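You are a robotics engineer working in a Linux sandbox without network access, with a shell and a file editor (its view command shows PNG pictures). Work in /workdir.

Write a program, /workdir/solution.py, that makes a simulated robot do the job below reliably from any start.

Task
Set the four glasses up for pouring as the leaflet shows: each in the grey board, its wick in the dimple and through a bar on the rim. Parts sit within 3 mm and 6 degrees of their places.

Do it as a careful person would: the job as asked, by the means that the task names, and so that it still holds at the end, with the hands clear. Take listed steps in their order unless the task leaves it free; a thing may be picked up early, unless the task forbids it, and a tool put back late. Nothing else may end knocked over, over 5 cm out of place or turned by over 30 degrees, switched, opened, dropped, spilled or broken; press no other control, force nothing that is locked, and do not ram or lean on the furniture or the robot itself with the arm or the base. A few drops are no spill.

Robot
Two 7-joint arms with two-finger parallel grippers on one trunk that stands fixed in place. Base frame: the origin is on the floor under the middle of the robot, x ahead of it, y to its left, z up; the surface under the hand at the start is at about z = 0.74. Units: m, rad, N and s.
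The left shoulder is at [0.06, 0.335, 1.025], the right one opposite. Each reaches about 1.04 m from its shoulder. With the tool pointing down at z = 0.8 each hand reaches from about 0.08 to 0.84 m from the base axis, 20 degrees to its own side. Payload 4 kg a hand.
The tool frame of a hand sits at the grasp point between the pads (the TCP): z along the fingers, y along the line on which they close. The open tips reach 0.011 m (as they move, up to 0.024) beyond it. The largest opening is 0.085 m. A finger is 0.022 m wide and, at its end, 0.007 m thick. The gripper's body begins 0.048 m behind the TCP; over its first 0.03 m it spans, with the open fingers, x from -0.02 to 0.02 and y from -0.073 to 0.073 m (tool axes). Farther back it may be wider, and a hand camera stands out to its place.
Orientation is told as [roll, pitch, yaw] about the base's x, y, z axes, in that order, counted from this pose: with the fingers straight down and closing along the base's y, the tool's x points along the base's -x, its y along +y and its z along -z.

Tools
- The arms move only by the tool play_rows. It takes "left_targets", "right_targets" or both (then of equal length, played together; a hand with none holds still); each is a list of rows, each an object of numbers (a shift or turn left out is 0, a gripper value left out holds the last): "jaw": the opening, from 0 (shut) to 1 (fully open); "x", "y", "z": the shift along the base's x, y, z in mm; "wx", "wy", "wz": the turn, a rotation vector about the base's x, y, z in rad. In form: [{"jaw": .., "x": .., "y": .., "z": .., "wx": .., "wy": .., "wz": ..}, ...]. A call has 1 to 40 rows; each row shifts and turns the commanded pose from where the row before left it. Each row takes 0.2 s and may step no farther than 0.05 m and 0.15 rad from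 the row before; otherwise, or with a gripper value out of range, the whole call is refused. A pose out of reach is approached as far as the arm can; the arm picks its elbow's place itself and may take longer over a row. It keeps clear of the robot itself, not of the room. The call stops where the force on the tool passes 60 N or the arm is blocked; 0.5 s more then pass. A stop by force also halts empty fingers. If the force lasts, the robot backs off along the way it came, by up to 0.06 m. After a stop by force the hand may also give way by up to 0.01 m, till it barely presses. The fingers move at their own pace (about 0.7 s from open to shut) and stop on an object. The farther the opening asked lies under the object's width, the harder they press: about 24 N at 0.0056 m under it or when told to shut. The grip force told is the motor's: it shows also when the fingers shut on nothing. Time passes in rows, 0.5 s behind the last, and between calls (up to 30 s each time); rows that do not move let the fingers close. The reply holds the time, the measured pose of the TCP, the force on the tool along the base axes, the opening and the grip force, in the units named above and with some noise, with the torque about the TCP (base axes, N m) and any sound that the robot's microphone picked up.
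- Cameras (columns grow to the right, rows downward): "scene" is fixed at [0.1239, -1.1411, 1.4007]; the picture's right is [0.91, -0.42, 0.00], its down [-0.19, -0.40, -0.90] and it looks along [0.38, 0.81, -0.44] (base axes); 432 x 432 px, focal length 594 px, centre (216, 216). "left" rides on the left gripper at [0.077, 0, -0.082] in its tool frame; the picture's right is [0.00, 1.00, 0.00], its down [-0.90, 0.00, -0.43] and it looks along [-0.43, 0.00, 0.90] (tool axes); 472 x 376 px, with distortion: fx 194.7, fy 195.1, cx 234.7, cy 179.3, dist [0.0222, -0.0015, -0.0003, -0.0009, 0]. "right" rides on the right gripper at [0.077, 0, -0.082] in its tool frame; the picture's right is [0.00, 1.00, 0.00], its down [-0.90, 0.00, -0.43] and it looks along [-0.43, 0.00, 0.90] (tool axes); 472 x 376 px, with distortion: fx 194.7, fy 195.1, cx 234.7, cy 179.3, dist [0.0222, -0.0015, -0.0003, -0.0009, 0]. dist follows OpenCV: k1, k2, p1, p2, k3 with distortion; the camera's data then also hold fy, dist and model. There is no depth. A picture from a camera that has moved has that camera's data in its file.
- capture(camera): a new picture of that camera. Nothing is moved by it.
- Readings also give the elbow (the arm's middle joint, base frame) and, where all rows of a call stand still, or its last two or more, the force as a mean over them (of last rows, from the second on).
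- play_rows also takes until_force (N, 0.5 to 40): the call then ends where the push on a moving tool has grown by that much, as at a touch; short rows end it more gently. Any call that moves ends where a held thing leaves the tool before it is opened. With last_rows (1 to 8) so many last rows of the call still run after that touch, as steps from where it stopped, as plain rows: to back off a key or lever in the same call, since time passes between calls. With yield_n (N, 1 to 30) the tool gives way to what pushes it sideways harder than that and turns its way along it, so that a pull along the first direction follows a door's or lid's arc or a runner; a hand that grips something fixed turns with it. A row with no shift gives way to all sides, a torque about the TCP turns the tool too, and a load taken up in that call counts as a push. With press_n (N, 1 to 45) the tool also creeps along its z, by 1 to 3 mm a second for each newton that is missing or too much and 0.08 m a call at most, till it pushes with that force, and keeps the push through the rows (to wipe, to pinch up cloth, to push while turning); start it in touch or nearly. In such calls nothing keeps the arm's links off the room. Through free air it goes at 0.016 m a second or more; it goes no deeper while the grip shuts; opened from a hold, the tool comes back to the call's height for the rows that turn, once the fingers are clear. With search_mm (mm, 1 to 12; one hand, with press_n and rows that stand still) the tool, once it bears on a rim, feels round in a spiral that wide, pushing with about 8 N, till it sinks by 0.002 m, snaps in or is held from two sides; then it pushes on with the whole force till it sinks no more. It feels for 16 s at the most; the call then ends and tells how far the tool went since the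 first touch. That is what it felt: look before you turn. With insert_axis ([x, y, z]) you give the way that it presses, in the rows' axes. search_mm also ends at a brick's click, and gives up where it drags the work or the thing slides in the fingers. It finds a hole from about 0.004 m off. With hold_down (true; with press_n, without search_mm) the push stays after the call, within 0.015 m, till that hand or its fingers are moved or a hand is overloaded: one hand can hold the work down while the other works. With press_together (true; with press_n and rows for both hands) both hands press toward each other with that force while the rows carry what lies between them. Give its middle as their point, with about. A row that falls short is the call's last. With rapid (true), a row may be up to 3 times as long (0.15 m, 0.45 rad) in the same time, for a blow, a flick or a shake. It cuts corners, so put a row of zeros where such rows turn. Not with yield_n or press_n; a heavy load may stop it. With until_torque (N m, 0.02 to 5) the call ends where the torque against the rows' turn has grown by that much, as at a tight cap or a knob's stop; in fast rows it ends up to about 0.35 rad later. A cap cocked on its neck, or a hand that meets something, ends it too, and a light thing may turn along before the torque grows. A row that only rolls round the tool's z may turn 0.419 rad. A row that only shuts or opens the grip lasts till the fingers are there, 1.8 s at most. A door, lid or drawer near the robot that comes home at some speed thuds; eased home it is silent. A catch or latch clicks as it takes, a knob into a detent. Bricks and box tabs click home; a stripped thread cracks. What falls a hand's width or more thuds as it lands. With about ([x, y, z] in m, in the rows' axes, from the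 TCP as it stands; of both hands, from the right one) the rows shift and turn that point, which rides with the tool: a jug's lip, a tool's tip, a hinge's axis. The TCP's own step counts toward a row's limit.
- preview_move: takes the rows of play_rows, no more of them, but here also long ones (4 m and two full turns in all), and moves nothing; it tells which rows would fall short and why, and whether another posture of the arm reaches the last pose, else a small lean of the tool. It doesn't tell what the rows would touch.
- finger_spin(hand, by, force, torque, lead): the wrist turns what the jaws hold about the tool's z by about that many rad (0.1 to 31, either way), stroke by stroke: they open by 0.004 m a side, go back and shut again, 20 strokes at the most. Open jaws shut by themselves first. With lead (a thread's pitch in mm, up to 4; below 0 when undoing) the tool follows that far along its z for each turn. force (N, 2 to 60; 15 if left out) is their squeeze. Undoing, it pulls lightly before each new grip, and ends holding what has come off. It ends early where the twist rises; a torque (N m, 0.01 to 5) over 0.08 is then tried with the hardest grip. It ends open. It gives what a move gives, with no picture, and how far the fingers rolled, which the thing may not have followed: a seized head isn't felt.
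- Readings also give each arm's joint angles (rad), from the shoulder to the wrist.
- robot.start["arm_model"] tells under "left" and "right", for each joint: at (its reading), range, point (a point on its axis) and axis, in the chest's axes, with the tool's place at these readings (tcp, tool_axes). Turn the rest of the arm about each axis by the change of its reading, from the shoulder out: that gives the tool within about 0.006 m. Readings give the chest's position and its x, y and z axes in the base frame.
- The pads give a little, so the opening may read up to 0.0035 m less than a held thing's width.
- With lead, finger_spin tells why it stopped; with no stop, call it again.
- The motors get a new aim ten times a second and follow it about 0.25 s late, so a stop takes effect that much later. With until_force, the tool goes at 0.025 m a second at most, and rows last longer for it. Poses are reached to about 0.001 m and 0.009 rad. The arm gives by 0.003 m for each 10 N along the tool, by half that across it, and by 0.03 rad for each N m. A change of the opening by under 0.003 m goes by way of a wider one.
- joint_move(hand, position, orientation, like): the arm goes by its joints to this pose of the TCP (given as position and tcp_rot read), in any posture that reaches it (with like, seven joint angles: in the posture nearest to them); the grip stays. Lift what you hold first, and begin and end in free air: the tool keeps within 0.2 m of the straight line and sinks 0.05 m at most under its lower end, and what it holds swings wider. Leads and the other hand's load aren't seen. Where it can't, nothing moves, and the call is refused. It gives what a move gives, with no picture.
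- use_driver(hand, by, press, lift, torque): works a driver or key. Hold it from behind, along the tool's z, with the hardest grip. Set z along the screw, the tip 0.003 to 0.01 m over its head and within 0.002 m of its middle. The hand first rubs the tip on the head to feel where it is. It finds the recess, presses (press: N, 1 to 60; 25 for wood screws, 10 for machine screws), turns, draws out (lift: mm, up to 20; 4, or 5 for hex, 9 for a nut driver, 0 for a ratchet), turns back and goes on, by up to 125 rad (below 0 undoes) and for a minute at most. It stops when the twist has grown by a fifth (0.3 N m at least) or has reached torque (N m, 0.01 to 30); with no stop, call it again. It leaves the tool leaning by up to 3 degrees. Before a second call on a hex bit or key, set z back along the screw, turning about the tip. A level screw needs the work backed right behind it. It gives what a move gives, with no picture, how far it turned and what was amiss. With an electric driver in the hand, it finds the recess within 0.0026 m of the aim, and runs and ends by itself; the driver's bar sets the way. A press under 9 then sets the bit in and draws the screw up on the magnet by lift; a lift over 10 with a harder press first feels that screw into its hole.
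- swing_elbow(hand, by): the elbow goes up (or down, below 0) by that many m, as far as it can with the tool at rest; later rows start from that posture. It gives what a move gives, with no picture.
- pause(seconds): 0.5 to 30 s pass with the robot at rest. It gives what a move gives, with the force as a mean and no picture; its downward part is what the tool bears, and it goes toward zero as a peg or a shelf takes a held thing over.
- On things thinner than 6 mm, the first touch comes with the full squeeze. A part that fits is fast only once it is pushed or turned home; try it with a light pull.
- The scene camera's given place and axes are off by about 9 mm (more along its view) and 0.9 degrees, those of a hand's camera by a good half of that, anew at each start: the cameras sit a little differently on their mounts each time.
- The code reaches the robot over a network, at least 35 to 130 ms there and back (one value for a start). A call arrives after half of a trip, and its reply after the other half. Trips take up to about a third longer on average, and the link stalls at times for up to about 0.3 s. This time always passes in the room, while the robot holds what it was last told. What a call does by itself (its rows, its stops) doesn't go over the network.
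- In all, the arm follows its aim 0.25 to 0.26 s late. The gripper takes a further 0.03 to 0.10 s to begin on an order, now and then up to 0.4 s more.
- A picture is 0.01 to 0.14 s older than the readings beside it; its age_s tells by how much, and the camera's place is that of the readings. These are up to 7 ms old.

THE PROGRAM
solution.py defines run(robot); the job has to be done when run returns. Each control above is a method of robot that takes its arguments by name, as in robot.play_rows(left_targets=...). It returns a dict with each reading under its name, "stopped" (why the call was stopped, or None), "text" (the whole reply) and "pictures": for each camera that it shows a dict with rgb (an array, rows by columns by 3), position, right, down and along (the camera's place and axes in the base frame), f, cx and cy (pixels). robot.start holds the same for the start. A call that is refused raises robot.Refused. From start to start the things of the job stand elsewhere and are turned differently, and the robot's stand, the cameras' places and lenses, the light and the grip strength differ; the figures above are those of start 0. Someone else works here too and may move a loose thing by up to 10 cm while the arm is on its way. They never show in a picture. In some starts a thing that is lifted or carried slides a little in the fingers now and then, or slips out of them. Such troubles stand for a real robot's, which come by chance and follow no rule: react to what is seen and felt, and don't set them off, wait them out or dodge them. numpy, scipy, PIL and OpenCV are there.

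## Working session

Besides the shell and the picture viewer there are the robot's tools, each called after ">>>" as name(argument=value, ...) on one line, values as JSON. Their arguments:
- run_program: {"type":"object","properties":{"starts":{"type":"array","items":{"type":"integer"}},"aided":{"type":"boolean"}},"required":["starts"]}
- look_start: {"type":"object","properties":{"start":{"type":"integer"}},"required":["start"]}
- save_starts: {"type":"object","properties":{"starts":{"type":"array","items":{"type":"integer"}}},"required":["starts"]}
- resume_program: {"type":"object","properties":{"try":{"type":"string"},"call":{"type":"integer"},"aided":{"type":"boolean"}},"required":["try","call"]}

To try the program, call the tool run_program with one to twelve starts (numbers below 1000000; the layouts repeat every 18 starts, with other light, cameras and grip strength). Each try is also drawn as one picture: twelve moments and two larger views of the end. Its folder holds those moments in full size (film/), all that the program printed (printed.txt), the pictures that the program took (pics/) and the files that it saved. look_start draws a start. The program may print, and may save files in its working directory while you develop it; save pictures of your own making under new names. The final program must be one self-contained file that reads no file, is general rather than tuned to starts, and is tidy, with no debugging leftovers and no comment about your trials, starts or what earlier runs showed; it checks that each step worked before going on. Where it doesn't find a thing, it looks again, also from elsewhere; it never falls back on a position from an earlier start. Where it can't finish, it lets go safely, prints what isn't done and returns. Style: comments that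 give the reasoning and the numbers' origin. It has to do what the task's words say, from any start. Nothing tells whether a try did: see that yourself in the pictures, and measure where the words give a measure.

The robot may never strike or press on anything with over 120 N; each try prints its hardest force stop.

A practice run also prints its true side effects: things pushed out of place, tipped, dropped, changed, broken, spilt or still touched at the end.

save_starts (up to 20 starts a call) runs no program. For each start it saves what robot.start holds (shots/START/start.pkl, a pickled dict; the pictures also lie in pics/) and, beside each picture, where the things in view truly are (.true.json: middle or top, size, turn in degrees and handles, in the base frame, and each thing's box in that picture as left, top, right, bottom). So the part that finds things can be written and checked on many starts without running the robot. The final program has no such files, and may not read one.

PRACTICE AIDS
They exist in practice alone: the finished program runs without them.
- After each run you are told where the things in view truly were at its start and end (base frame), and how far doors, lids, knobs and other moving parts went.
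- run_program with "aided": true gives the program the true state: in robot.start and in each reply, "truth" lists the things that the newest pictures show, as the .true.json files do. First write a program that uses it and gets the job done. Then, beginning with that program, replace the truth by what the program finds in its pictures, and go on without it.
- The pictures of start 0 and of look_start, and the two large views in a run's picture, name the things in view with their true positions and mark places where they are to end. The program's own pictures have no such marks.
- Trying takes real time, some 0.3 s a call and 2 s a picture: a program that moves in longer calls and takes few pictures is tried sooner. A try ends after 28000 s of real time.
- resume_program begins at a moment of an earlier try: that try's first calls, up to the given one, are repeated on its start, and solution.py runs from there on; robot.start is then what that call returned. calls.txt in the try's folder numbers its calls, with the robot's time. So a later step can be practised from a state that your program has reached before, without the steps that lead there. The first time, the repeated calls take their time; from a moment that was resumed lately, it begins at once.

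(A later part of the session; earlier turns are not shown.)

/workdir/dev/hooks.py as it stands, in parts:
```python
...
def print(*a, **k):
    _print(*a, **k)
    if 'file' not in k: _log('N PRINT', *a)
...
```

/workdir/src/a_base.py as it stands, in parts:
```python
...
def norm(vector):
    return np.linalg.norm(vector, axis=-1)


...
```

```bash
cd /workdir; cat > dev/lg.sh <<'EOF'
#!/bin/bash
# lg.sh run pattern before after [nth]
n=$(grep -n "$2" /workdir/runs/$1/log.txt | cut -d: -f1 | sed -n "${5:-1}p")
sed -n "$((n-$3>0?n-$3:1)),$((n+$4))p" /workdir/runs/$1/log.txt | grep -v " pic " | sed -E 's/J=\[[^]]*\]//; s/play_ n=//; s/stopped.*changed/STOP/; s/ +/ /g' | cut -c1-190
EOF
chmod +x dev/lg.sh; dev/lg.sh 015_start12 "left the tool" 9 3; echo; dev/lg.sh 015_start8 "left the tool" 9 3; echo; dev/lg.sh 015_start8 "does not enter" 14 0; echo; dev/lg.sh 015_start6 "has slid" 9 0; grep "N " runs/015_start12/log.txt | grep -i "wick" | tail -12 | cut -c1-150
```

```text
N refind wick [ 569.1 -229.1 748. ] tilt 0 d=0.5 q=0.61 err [ 0.1 -0.1 0.5] ttilt 0
 #240 1 t=376.5 [ 561.8 -229.4 900. ] [ 0.1 15.2 0.1] gap=30.1 F=[0.2, 0.6, -0.4] cmd [0.3 0.3 0. ] 
 #241 2 t=379.5 [ 562.7 -228.8 842.1] [-0.3 15.1 0.1] gap=30.1 F=[-0.9, 0.0, 0.0] cmd [ 0.3 0.3 -58.4] 
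N refind wick [ 569.2 -229.3 748. ] tilt 0 d=0.2 q=0.62 err [ 0.2 -0.3 0.5] ttilt 0
 #244 3 t=381.8 [ 562.4 -229.4 838.7] [-0.3 15.1 0.1] gap=30.1 F=[0.6, -0.2, 0.2] cmd [-0.6 -0.5 -2.8] 
 #245 1 t=383.0 [ 562.3 -229.8 838.7] [-0.4 14.7 0.5] gap=2.6 F=[-0.6, 0.3, -0.8] cmd [0 0 0] 
 #246 4 t=384.3 [ 562.8 -230.7 863.8] [-0.4 14.7 0.5] gap=2.6 F=[0.3, -0.4, 0.4] cmd [ 0. 0. 25.] HELD wick [-0.9 0.4 -0.6] tilt 0
 #247 9 t=386.6 [ 631.4 -207.9 912.2] [ 0.1 14.8 -0.3] gap=0.0 F=[-0.9, 0.7, 0.2] stopped in row 9 (right hand): the held thing left the tool; cmd [96. 29.8 64. ] HELD wick [-53.6 -15.9 -69.
N PRINT Setback: stopped in row 9 (right hand): the held thing left the tool; the commanded pose is now the measured one
 #248 9 t=389.7 [ 459. -249.9 1030.1] [-0.2 25.2 0.1] gap=0.0 F=[0.7, 0.4, 0.2] cmd [-171.4 -42.1 117.8] 
 #249 6 t=391.4 [ 442. -433.1 1029.7] [-0.1 24.8 0.4] gap=85.1 F=[-0.2, -0.5, -0.2] cmd [ -17.4 -183.2 -0.1] 

 #292 1 t=460.7 [ 526.4 -164.3 900.4] [-59.8 15.1 0. ] gap=30.0 F=[-0.4, 0.2, 0.1] cmd [-0. -2. 0.] 
 #293 2 t=463.6 [ 525.8 -165.2 840.6] [-60.2 15.1 -0.1] gap=30.0 F=[0.5, 1.3, -0.6] cmd [ -0.6 -0.5 -58.8] 
N refind wick [ 529.1 -170.8 748. ] tilt 0 d=0.1 q=0.72 err [1.1 0.2 0.5] ttilt 0
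 #296 3 t=465.9 [ 525.8 -165.3 840.7] [-60.3 15.1 -0.1] gap=30.0 F=[-0.4, -0.3, 0.4] cmd [-0.1 0.6 -1.1] 
 #297 3 t=467.0 [ 526.1 -164.2 839.5] [-60.3 15.1 -0.1] gap=30.0 F=[-0.4, -0.1, 0.1] cmd [-0.1 0.6 -1.1] 
 #298 3 t=468.1 [ 525.5 -164.5 839. ] [-60.3 15.1 -0.1] gap=30.0 F=[0.7, -0.4, 0.6] cmd [-0.4 -0.5 0.1] 
 #299 1 t=469.3 [ 525.3 -164.1 839. ] [-60.3 14.7 -0.4] gap=3.0 F=[-0.1, -0.3, 0.2] cmd [0 0 0] 
 #300 4 t=470.6 [ 524.5 -164.2 864.6] [-60.3 14.7 -0.3] gap=3.1 F=[-0.8, 0.3, 0.1] cmd [ 0. 0. 25.] HELD wick [ -1.3 0.3 -25.1] tilt 0
 #301 11 t=471.9 [ 534.1 -160.1 869.5] [-54.1 14.8 -0.3] gap=0.1 F=[-0.1, -0.2, 0.3] stopped in row 4 (right hand): the held thing left the tool; cmd [84.2 43.2 62. ] HELD wick [-11.7 -4.2 -
N PRINT Setback: stopped in row 4 (right hand): the held thing left the tool; the commanded pose is now the measured one
 #302 15 t=475.5 [ 460.3 -249.6 1029.1] [-0.1 25.3 0. ] gap=0.1 F=[0.3, 0.4, -0.3] cmd [-74.1 -89.9 160.5] 
 #303 7 t=478.2 [ 463.2 -475.9 1029.9] [-0. 24.8 0.1] gap=85.3 F=[0.3, 0.3, -0.1] cmd [ 1.9 -225.3 0.9] 

N look_at_load amber [779.4 146.3 764.3] tilt 0 d=5.9 q=0.83 err [1.3 0.3 0.3] ttilt 0
 #142 31 t=230.2 [ 627.5 -248.2 839.8] [44.8 34.8 0.2] gap=48.7 F=[-0.4, -1.2, -0.7] cmd [-146.8 -391.1 29.7] HELD amber [-2.3 -1.6 -4.9] tilt 4
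N look_at_load amber [ 629.2 -245.8 788.9] tilt 0 d=2.7 q=0.77 err [ 0.3 0.2 -0.1] ttilt 4
N measure_board board [ 631. -120.5 740. ] tilt 0 d=1.9 q=0.50 err [ 1. -0.5 0.5] ttilt 0 dyaw 0.1
 #145 3 t=232.6 [ 629. -241.6 839.2] [44.9 34.8 0.3] gap=48.7 F=[-0.5, -0.1, -1.7] cmd [2. 5.3 0. ] HELD amber [0.1 0.5 0.6] tilt 4
 #146 3 t=233.8 [ 629.3 -241.9 840.2] [44.8 34.8 0.3] gap=48.7 F=[-0.2, 0.2, -0.3] cmd [ 0.5 -1.1 0.5] HELD amber [-0.2 -0.2 0.6] tilt 4
 #147 3 t=234.9 [ 629.6 -243.6 839.7] [44.8 34.8 0.3] gap=48.7 F=[-0.2, 0.0, -1.0] cmd [ 0.2 -0.8 -0.5] HELD amber [ 0.5 -0.5 1.1] tilt 4
 #148 3 t=236.0 [ 629.7 -243.6 839.9] [44.8 34.8 0.2] gap=48.7 F=[0.0, 0.0, -0.7] cmd [-0.1 0.9 0. ] HELD amber [ 0.4 -0.5 0.9] tilt 4
 #149 6 t=237.8 [ 629.6 -241.7 819.7] [44.8 34.8 0.3] gap=48.7 F=[-0.5, 0.6, -1.3] cmd [ -0.2 1. -21.1] HELD amber [-0.5 0.6 1.1] tilt 4
 #150 3 t=238.9 [ 630.5 -242.1 818.2] [44.8 34.8 0.3] gap=48.7 F=[0.6, 0.5, -0.5] cmd [-0.1 -1. -0.9] HELD amber [-0.4 0. 0.6] tilt 4
 #151 3 t=240.1 [ 629.1 -242.6 819.1] [44.8 34.8 0.2] gap=48.7 F=[-0.3, -0.2, -1.0] cmd [-1. -0.6 0.6] HELD amber [-0. -0.5 0.7] tilt 4
 #152 7 t=241.8 [ 628.1 -242.4 810.4] [44.8 34.8 0.3] gap=48.7 F=[-0.5, 0.8, 0.3] STOP cmd [ 0. 0. -19.3] HELD amber [-0. 0.3 0.4] tilt 4
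N touch_down amber 7.6
N PRINT Setback: the glass does not enter its socket

N refind frosted [690.3 96.9 740. ] tilt 0 d=0.7 q=0.74 err [ 0.3 -0.1 0. ] ttilt 0
 #107 3 t=168.3 [688.2 96.7 786.4] [ 0.3 15. -0.1] gap=75.4 F=[0.3, -0.3, 0.3] cmd [ 0.3 0.3 -2.6] 
 #108 1 t=169.9 [688.1 96.9 786.7] [ 0.3 15.1 -0.1] gap=49.5 F=[-1.1, 1.2, 0.5] cmd [0 0 0] 
 #109 4 t=171.3 [687.7 96.7 811.2] [ 0.3 15. -0.1] gap=49.5 F=[0.5, 0.3, -0.9] cmd [ 0. 0. 25.] HELD frosted [ 0.2 0.3 -0.5] tilt 0
N look_at_load frosted [689.8 96.5 763.7] tilt 0 d=5.1 q=0.76 err [-0.2 -0.5 -1.3] ttilt 0
 #112 29 t=179.1 [ 729. -212.4 846.7] [44.8 15. -0.2] gap=49.2 F=[0.3, 0.5, -1.3] cmd [ 41. -309.5 34.6] HELD frosted [ 2.5 2.1 -25. ] tilt 0
N look_at_load frosted [ 732.8 -209.7 772.9] tilt 0 d=20.0 q=0.72 err [-0.2 -0.7 -0.1] ttilt 0
N PRINT Setback: the frosted glass has slid in the fingers
N refind wick [ 562.  -243.5  748. ] tilt 0 d=3.1 q=0.16 err [-23.  -19.5  -4.5] ttilt 0
N PRINT Setback: the wick is not where it was
N read_slot wick [680.   -0.2 756. ] tilt 0 d=0.0 q=0.76 err [-0.3  0.8  0.5] ttilt 0
N read_slot wick [680.4 -80.5 756. ] tilt 0 d=0.0 q=0.64 err [-0.4  0.6  0.5] ttilt 0
N read_slot wick [ 680.2 -161.1  756. ] tilt 1 d=0.0 q=0.61 err [0.5 0.2 0.5] ttilt 0
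N read_slot wick [ 680.1 -241.1  756. ] tilt 3 d=0.0 q=0.14 err [  1.8 -78.5   0.4] ttilt 0
N find_upright wick [ 565.1 -244.3  748. ] tilt 0 d=1.2 q=0.17 err [-19.9 -20.3  -4.5] ttilt 0
N find_upright wick [ 566.6 -235.8  748. ] tilt 0 d=6.7 q=0.02 err [-18.4 -11.8  -4.5] ttilt 0
N find_upright wick [ 568.5 -195.1  748. ] tilt 0 d=7.8 q=0.02 err [-16.5  28.9  -4.5] ttilt 0
N find_upright wick [ 572.2 -136.8  748. ] tilt 0 d=8.7 q=0.02 err [-12.8  87.2  -4.5] ttilt 0
N find_upright wick [575.6 -99.1 748. ] tilt 0 d=5.6 q=-0.05 err [-105.4  -18.1   -7.5] ttilt 0
N PRINT Not done: socket 1 from the left lacks its bar; socket 2 from the left lacks its bar; socket 3 from the left lacks its bar; socket 4 from the 
```

```bash
cd /workdir && dev/lg.sh 015_start6 "touch_down bar" 12 16 3; echo; dev/lg.sh 015_start10 "touch_down bar" 12 16 1
```

```text
N measure_glass frosted [ 730.5 -209.1 752. ] tilt 0 d=1.4 q=0.67 err [ 0.5 0.9 -0. ] ttilt 0
 #438 3 t=680.4 [ 724.7 -209. 902.9] [ 0.5 15. 0.3] gap=18.0 F=[-0.4, 0.4, 0.3] cmd [ 13.5 -39.3 0. ] HELD bar [-0.9 -0.2 -0.5] tilt 0
 #439 3 t=681.5 [ 725.5 -209.7 902.9] [ 0.4 15. 0.2] gap=18.0 F=[-0.2, -0.5, -0.1] cmd [ 0.6 -0.3 0.5] HELD bar [ 0.3 -0.4 0.5] tilt 0
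 #440 4 t=682.9 [ 725.7 -209.8 888.2] [ 0.4 15. 0.2] gap=18.0 F=[0.6, -0.1, -0.7] cmd [ -0.2 0.4 -15. ] HELD bar [ 0.1 -0.3 0.2] tilt 0
 #441 3 t=684.1 [ 725.8 -210.1 887.8] [ 0.4 15. 0.2] gap=18.0 F=[0.1, -0.1, 0.2] cmd [-0.4 0.5 -0.3] HELD bar [ 0. -0. -0.4] tilt 0
 #442 3 t=685.2 [ 725.3 -208.6 888. ] [ 0.4 15. 0.2] gap=18.0 F=[-0.4, 0.1, 0.3] cmd [-0.5 0.8 0.1] HELD bar [-0.5 -0.5 0.4] tilt 0
 #443 3 t=686.4 [ 725.3 -208.6 887.9] [ 0.4 15. 0.2] gap=18.0 F=[0.4, -0.8, -0.1] cmd [ 0. -0.7 -0.1] HELD bar [-0.5 -0.5 -0.5] tilt 0
 #444 3 t=687.5 [ 725.6 -210.5 889. ] [ 0.4 15. 0.2] gap=18.0 F=[0.6, 1.5, -0.1] cmd [ 0. -0.7 0. ] HELD bar [ 0.2 0.4 -0.6] tilt 0
 #445 3 t=688.7 [ 724.5 -208.8 887.8] [ 0.4 15. 0.2] gap=18.0 F=[-0.5, -0.6, -0.6] cmd [-0.3 1.2 0. ] HELD bar [ 0.3 -0.3 0.6] tilt 0
 #446 3 t=689.8 [ 725.7 -209.1 888.8] [ 0.4 15. 0.2] gap=18.0 F=[-0.3, -0.5, -0.6] cmd [ 0.8 -0.5 1.2] HELD bar [ 0.1 -0. -0.4] tilt 0
 #447 11 t=692.6 [ 725.3 -209.1 847.9] [ 0.4 15. 0.2] gap=18.0 F=[0.6, 0.8, -0.3] cmd [ -0.4 -0.2 -41.9] HELD bar [-0.5 -0. 0.5] tilt 0
 #448 7 t=694.5 [ 725.9 -209.1 837.9] [ 0.4 15. 0.2] gap=18.0 F=[0.8, 0.5, 0.4] STOP cmd [ 0. 0. -13.] HELD bar [-0.1 -0. 0.5] tilt 0
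N touch_down bar -0.0
 #449 3 t=695.7 [ 725.5 -210. 839.8] [ 0.4 15. 0.2] gap=18.0 F=[-0.5, -0.7, -0.5] cmd [-0.6 -0.2 1.8] HELD bar [-0.7 -0.1 -0.4] tilt 0
 #450 3 t=696.9 [ 724.8 -208.7 839.1] [ 0.4 15. 0.2] gap=18.0 F=[-0.2, -0.4, 0.6] cmd [-0.2 0.7 -0.1] HELD bar [0. 0.6 0.3] tilt 0
 #451 3 t=698.0 [ 725.5 -210.3 840.7] [ 0.4 15. 0.2] gap=18.0 F=[-0.8, 0.2, 0.8] cmd [ 0.5 -0.6 0.6] HELD bar [-0.7 0.2 -0.3] tilt 0
 #452 3 t=699.2 [ 724.7 -208.5 839.2] [ 0.4 15. 0.2] gap=18.0 F=[-0.3, 0.6, -0.5] cmd [-0.2 1. -1. ] HELD bar [0.1 0.4 0.2] tilt 0
 #453 1 t=700.3 [ 725.2 -207.4 838.7] [ 0.4 15. 0.2] gap=26.3 F=[-0.9, -0.4, 0.4] cmd [0 0 0] HELD bar [-0.4 -0.7 -1.3] tilt 0
 #454 2 t=701.3 [ 724.6 -209.1 895.1] [ 0.4 15. 0.2] gap=26.3 F=[0.3, -0.2, -0.6] cmd [ 0. 0. 55.] 
 #455 11 t=704.2 [644.7 -91.2 884.6] [-0. 24.8 0.1] gap=26.3 F=[0.1, -0.6, -0.6] cmd [-79.3 116.2 -10. ] 
 #458 19 t=709.7 [ 645.9 -332.9 884.6] [-0. 25.1 -0.1] gap=26.3 F=[0.1, 0.1, -0.2] cmd [ 0.4 -241.4 0.8] 
N read_slot frosted [ 731.6 -211.6 752. ] tilt 0 d=1.7 q=0.13 err [ 0.6 -1.6 -0. ] ttilt 0
N read_slot wick [ 730.5 -209.1 756. ] tilt 1 d=0.0 q=0.70 err [-0.3 0.7 -0.5] ttilt 1
N read_slot bar [ 729.4 -208.7 804. ] tilt 0 d=1.2 q=0.64 err [-0.6 -0.7 0.5] ttilt 0 dyaw 0.9
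N plan bar [ 530.4 -389.4 740. ] [74.6 15. 0. ] 0.018
 #461 15 t=714.8 [ 529.5 -395.7 833. ] [74.6 15. -0.2] gap=34.4 F=[0.2, -0.7, 0.1] cmd [-116.7 -61. -51.8] 

 #321 3 t=492.9 [726.6 -51.4 887.8] [ 0.3 15.2 0.1] gap=18.0 F=[0.1, 0.2, 0.4] cmd [-0.8 -0.8 0.6] HELD bar [-0.5 0.3 0.5] tilt 0
 #322 3 t=494.1 [727.3 -49.7 887.1] [ 0.4 15.2 0.1] gap=18.0 F=[0.5, -0.3, -0.5] cmd [ 0.7 0.9 -1. ] HELD bar [-0.2 -0.4 0.2] tilt 0
 #323 3 t=495.2 [726.7 -51.4 886.2] [ 0.3 15.2 0.1] gap=18.0 F=[0.5, -0.5, -0.2] cmd [-0. -0.8 -0.3] HELD bar [-0.6 0.3 0.1] tilt 0
 #324 3 t=496.4 [728.1 -49.4 886.2] [ 0.4 15.2 0.1] gap=18.0 F=[0.1, -0.1, -0.4] cmd [0.6 0.9 0.6] HELD bar [-1. 0.3 0.1] tilt 0
 #325 3 t=497.6 [727.6 -51. 886.6] [ 0.3 15.2 0.1] gap=18.0 F=[-0.5, -0.3, 0.0] cmd [-0.8 -1.1 0. ] HELD bar [-0.5 -0.1 -0.3] tilt 0
 #326 3 t=498.8 [727.6 -50.7 886.9] [ 0.3 15.2 0.1] gap=18.0 F=[-0.8, 1.0, 0.4] cmd [-0.3 0.5 -0.4] HELD bar [-0.5 -0.4 0.4] tilt 0
 #327 11 t=501.5 [725.8 -51.1 845.7] [ 0.4 15.2 0.1] gap=18.0 F=[-0.4, -0.4, 0.1] cmd [ -0.3 0.2 -41.1] HELD bar [-0.7 0. -0.4] tilt 0
 #328 3 t=502.7 [728. -50.7 846.5] [ 0.3 15.2 0.1] gap=18.0 F=[0.8, -0.4, -0.3] cmd [1.5 0.6 0.1] HELD bar [-0.9 -0.4 -0.2] tilt 0
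 #329 3 t=503.9 [727.5 -49.7 845.6] [ 0.4 15.2 0.1] gap=18.0 F=[-1.0, -0.2, -0.6] cmd [-0.7 0.2 -0.7] HELD bar [-0.4 -0.4 -0.3] tilt 0
 #330 3 t=505.8 [726.7 -50.2 845.5] [ 0.3 15.2 0.1] gap=18.0 F=[-0.4, 0.6, 0.0] cmd [-0.2 -0.8 0.2] HELD bar [-0.6 0.1 -0.2] tilt 0
 #331 3 t=506.9 [727. -51.1 846.5] [ 0.3 15.2 0.1] gap=18.0 F=[0.0, -0.1, -0.6] cmd [ 0.6 -0.3 0.3] HELD bar [-0.9 0. -0.2] tilt 0
 #332 7 t=509.1 [728. -51.1 836.6] [ 0.3 15.2 0.1] gap=18.0 F=[-0.4, 0.2, 0.3] STOP cmd [ 0. 0. -12.7] HELD bar [-0.9 0. 0.7] tilt 0
N touch_down bar -0.2
 #333 3 t=510.3 [726.2 -50.6 839.1] [ 0.4 15.2 0.1] gap=18.0 F=[0.2, 1.0, 0.7] cmd [-0.7 0.6 1.8] HELD bar [-0.1 -0.5 0.2] tilt 0
 #334 3 t=511.5 [728.5 -50. 838. ] [ 0.3 15.2 0.1] gap=18.0 F=[0.2, -0.1, -0.2] cmd [ 1.1 0.1 -0.7] HELD bar [-0.4 -0.1 0.3] tilt 0
 #335 3 t=512.6 [727.4 -49.6 838.3] [ 0.3 15.2 0.1] gap=18.0 F=[0.7, -0.8, -0.6] cmd [-1.2 -0.5 0.4] HELD bar [-1.3 0.5 -0. ] tilt 0
 #336 3 t=513.8 [727.9 -51.7 837.6] [ 0.3 15.2 0.1] gap=18.0 F=[0.1, -0.3, -0.4] cmd [-0.1 -0.9 0.1] HELD bar [-0.8 -0.4 -0.3] tilt 0
 #337 1 t=514.8 [727.8 -51.7 837.5] [ 0.3 15.2 0.1] gap=26.4 F=[0.2, 0.1, -0.3] cmd [0 0 0] HELD bar [-0.7 -0.4 -1.2] tilt 0
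 #338 2 t=515.7 [726.3 -53.5 891.9] [ 0.3 15.1 0.2] gap=26.4 F=[0.2, -0.4, -0.3] cmd [ 0. 0. 55.] 
 #339 11 t=518.5 [ 647.6 -168. 887.2] [-0.1 24.9 -0.1] gap=26.4 F=[-0.3, 0.2, -1.0] cmd [ -81. -117.4 -6.8] 
 #342 17 t=523.8 [645.5 67.1 884.3] [ 0. 25.2 0. ] gap=26.4 F=[0.3, 0.3, -0.3] cmd [ -2.4 236.9 -1.5] 
N read_slot amber [730.8 -50.5 752. ] tilt 0 d=0.5 q=0.34 err [-0.2 -0.5 0. ] ttilt 0
N read_slot wick [731.2 -50.4 756. ] tilt 0 d=0.0 q=0.77 err [ 0.1 -0.5 -0.5] ttilt 0
N read_slot bar [730.6 -52.1 804. ] tilt 0 d=1.9 q=0.60 err [-0.4 -0.1 0.5] ttilt 0 dyaw 0.4
N plan bar [ 686.6 -430.4 740. ] [ 1.7 15. 0. ] 0.018
 #345 35 t=533.1 [ 681.4 -428.2 832.4] [ 1.6 14.9 0. ] gap=34.7 F=[-0.1, -1.0, 0.3] cmd [ 36.6 -497.4 -51.6] 
```

```bash
cd /workdir && cat > dev/tcmd.py <<'EOF'
import re,sys,glob,numpy as np
np.set_printoptions(precision=2,suppress=True,linewidth=200)
segs=[]
for f in sorted(glob.glob('runs/015*/log.txt')):
    c=None;seg=[]
    for l in open(f):
        m=re.search(r'#(\d+) (\w+) n=(\d+) t=(\S+) \[(.*?)\].*J=\[.*?\] (.*)cmd \[(.*?)\]',l)
        if l.startswith('N rub'): c=None
        if not m: continue
        p=np.array(m[5].split(),float); d=np.array(m[7].split(),float)
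        if c is None or m[6].strip() or m[2]!='play_':
            if len(seg)>3: segs.append(seg)
            seg=[]; c=p.copy(); continue
        c=c+d; seg.append(np.r_[p-c,np.linalg.norm(d),int(m[3]),int(m[1])])
for s in segs[5:8]: print(np.array(s).T[:5,:26]); print()
A=np.vstack([np.array(s)-np.r_[np.median(np.array(s)[:,:3],0),0,0,0] for s in segs if len(s)>8])
for lo,hi in ((0,.01),(.01,2),(2,10),(10,70),(70,900)):
    k=(A[:,3]>=lo)&(A[:,3]<hi); print(lo,hi,k.sum(),A[k,:3].mean(0),A[k,:3].std(0),np.percentile(abs(A[k,:3]),95,axis=0))
print('segment medians',np.std([np.median(np.array(s)[:,:3],0) for s in segs if len(s)>8],0))
EOF
python3 dev/tcmd.py
```

```text
[[ -0.4   -0.3    1.5    0.7    0.6   -1.6   -0.7    0.1    0.2   -0.3   -0.3   -0.5   -2.6   -1.3   -1.5   -0.7   -0.6    0.2   -0.5   -0.5   -1.1   -0.3   -0.     0.3   -1.2   -0.5 ]
 [  0.5    0.3    1.6    0.8    0.    -2.3   -1.     0.3   -1.4   -0.5   -0.5   -0.4   -1.2    0.     1.    -0.4   -0.5    0.3   -0.6    0.2   -0.7    0.4   -0.1   -0.3   -0.9   -1.1 ]
 [  0.2    1.1    0.7    0.2    0.4    0.3   -0.5    0.2   -0.1   -0.5   -0.5    1.1   -1.2   -1.2   -0.8   -1.1   -0.6   -1.2   -0.2    0.1   -0.5   -1.1   -0.7    0.    -0.1    0.6 ]
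 [ 55.   143.31 239.7   87.96   3.01  57.2    3.99   2.02   1.68   1.73   0.    25.   290.4   43.92   1.63   1.1    1.64   9.6    1.28   1.52   0.85   1.24   1.36   0.71  41.1    1.62]
 [  2.    11.    17.    13.     1.     2.     3.     3.     3.     3.     1.     4.    21.     3.     3.     3.     3.     3.     3.     3.     3.     3.     3.     3.    11.     3.  ]]

[[ -1.1    0.1    0.2    0.8    0.7   -0.8    1.5    1.8    1.1    1.1    2.5    1.8    1.5    1.5    0.5    0.3    2.4    1.4    0.6    0.6    0.     1.     1.7    1.1    1.6    1.3 ]
 [ -0.1    0.4    1.3    0.1    0.1   -1.7    1.2   -0.6    1.5    1.3    1.4    1.8    1.6    1.6    2.8    1.7   -0.6    1.7    1.2    1.4    1.4    1.4    1.     1.5    1.9    1.8 ]
 [  0.7    0.3    0.2   -0.6   -0.7   -1.3    0.8   -0.6   -0.9   -0.7    1.8   -0.2    0.     0.1   -0.3    0.5    0.6    0.8   -0.2   -0.5   -0.4    0.8    0.4   -0.2   -0.1    0.5 ]
 [  2.02   1.31   1.36   0.91   0.    55.   142.79 236.92 501.41   2.44  57.41   4.77   2.32   0.    25.   279.56  44.49   2.91   2.48   1.44  11.8   41.1    1.57   0.9    0.98   0.65]
 [  3.     3.     3.     3.     1.     2.    11.    17.    35.     1.     2.     3.     3.     1.     4.    22.     3.     3.     3.     3.     3.    11.     3.     3.     3.     3.  ]]

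[[ -0.4   -0.2   -1.2   -0.8   -0.8    0.5   -0.8    0.7    0.7   -0.2    2.8    1.5    1.5    0.8    0.8    1.2    0.4    0.    -0.1   -0.4   -1.3    0.1    0.1    0.2    0.  ]
 [  1.     0.3   -0.1   -1.    -1.    -1.3    0.    -0.3   -0.5   -1.6   -4.1   -2.1   -0.9   -2.1   -1.8   -2.2   -0.2   -1.9   -2.1   -1.7   -3.2   -2.7   -2.1   -1.3   -1.7 ]
 [ -0.9   -0.9   -0.5   -1.2   -1.2    0.4   -1.4   -0.8   -2.9   -3.    -2.9   -3.    -1.2   -2.    -1.7   -1.2   -2.4   -2.    -2.7   -3.    -2.9   -2.7   -3.1   -3.3   -2.8 ]
 [  1.89   1.4    0.73   1.15   0.    55.   145.08 238.21 509.12   1.79  55.51   4.3    2.44   2.16   1.6    0.    25.   357.78  41.24  14.9   40.7    1.75   1.5    0.72   0.83]
 [  3.     3.     3.     3.     1.     2.    11.    17.    35.     1.     2.     3.     3.     3.     3.     1.     4.    26.     3.     4.    11.     3.     3.     3.     3.  ]]

0 0.01 82 [0.03 0.02 0.23] [0.76 0.81 0.82] [1.77 1.69 1.89]
0.01 2 325 [-0.03 -0.1  -0.06] [0.77 0.72 0.69] [1.68 1.6  1.4 ]
2 10 85 [ 0.05 -0.12 -0.12] [0.86 0.72 0.76] [1.86 1.46 1.38]
10 70 236 [0.03 0.06 0.02] [0.95 1.   0.94] [2.1  2.12 1.85]
70 900 361 [ 0.87 -0.17 -0.4 ] [16.79  3.54  8.7 ] [2.6  2.6  1.85]
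segment medians [1.12 1.09 0.96]
```

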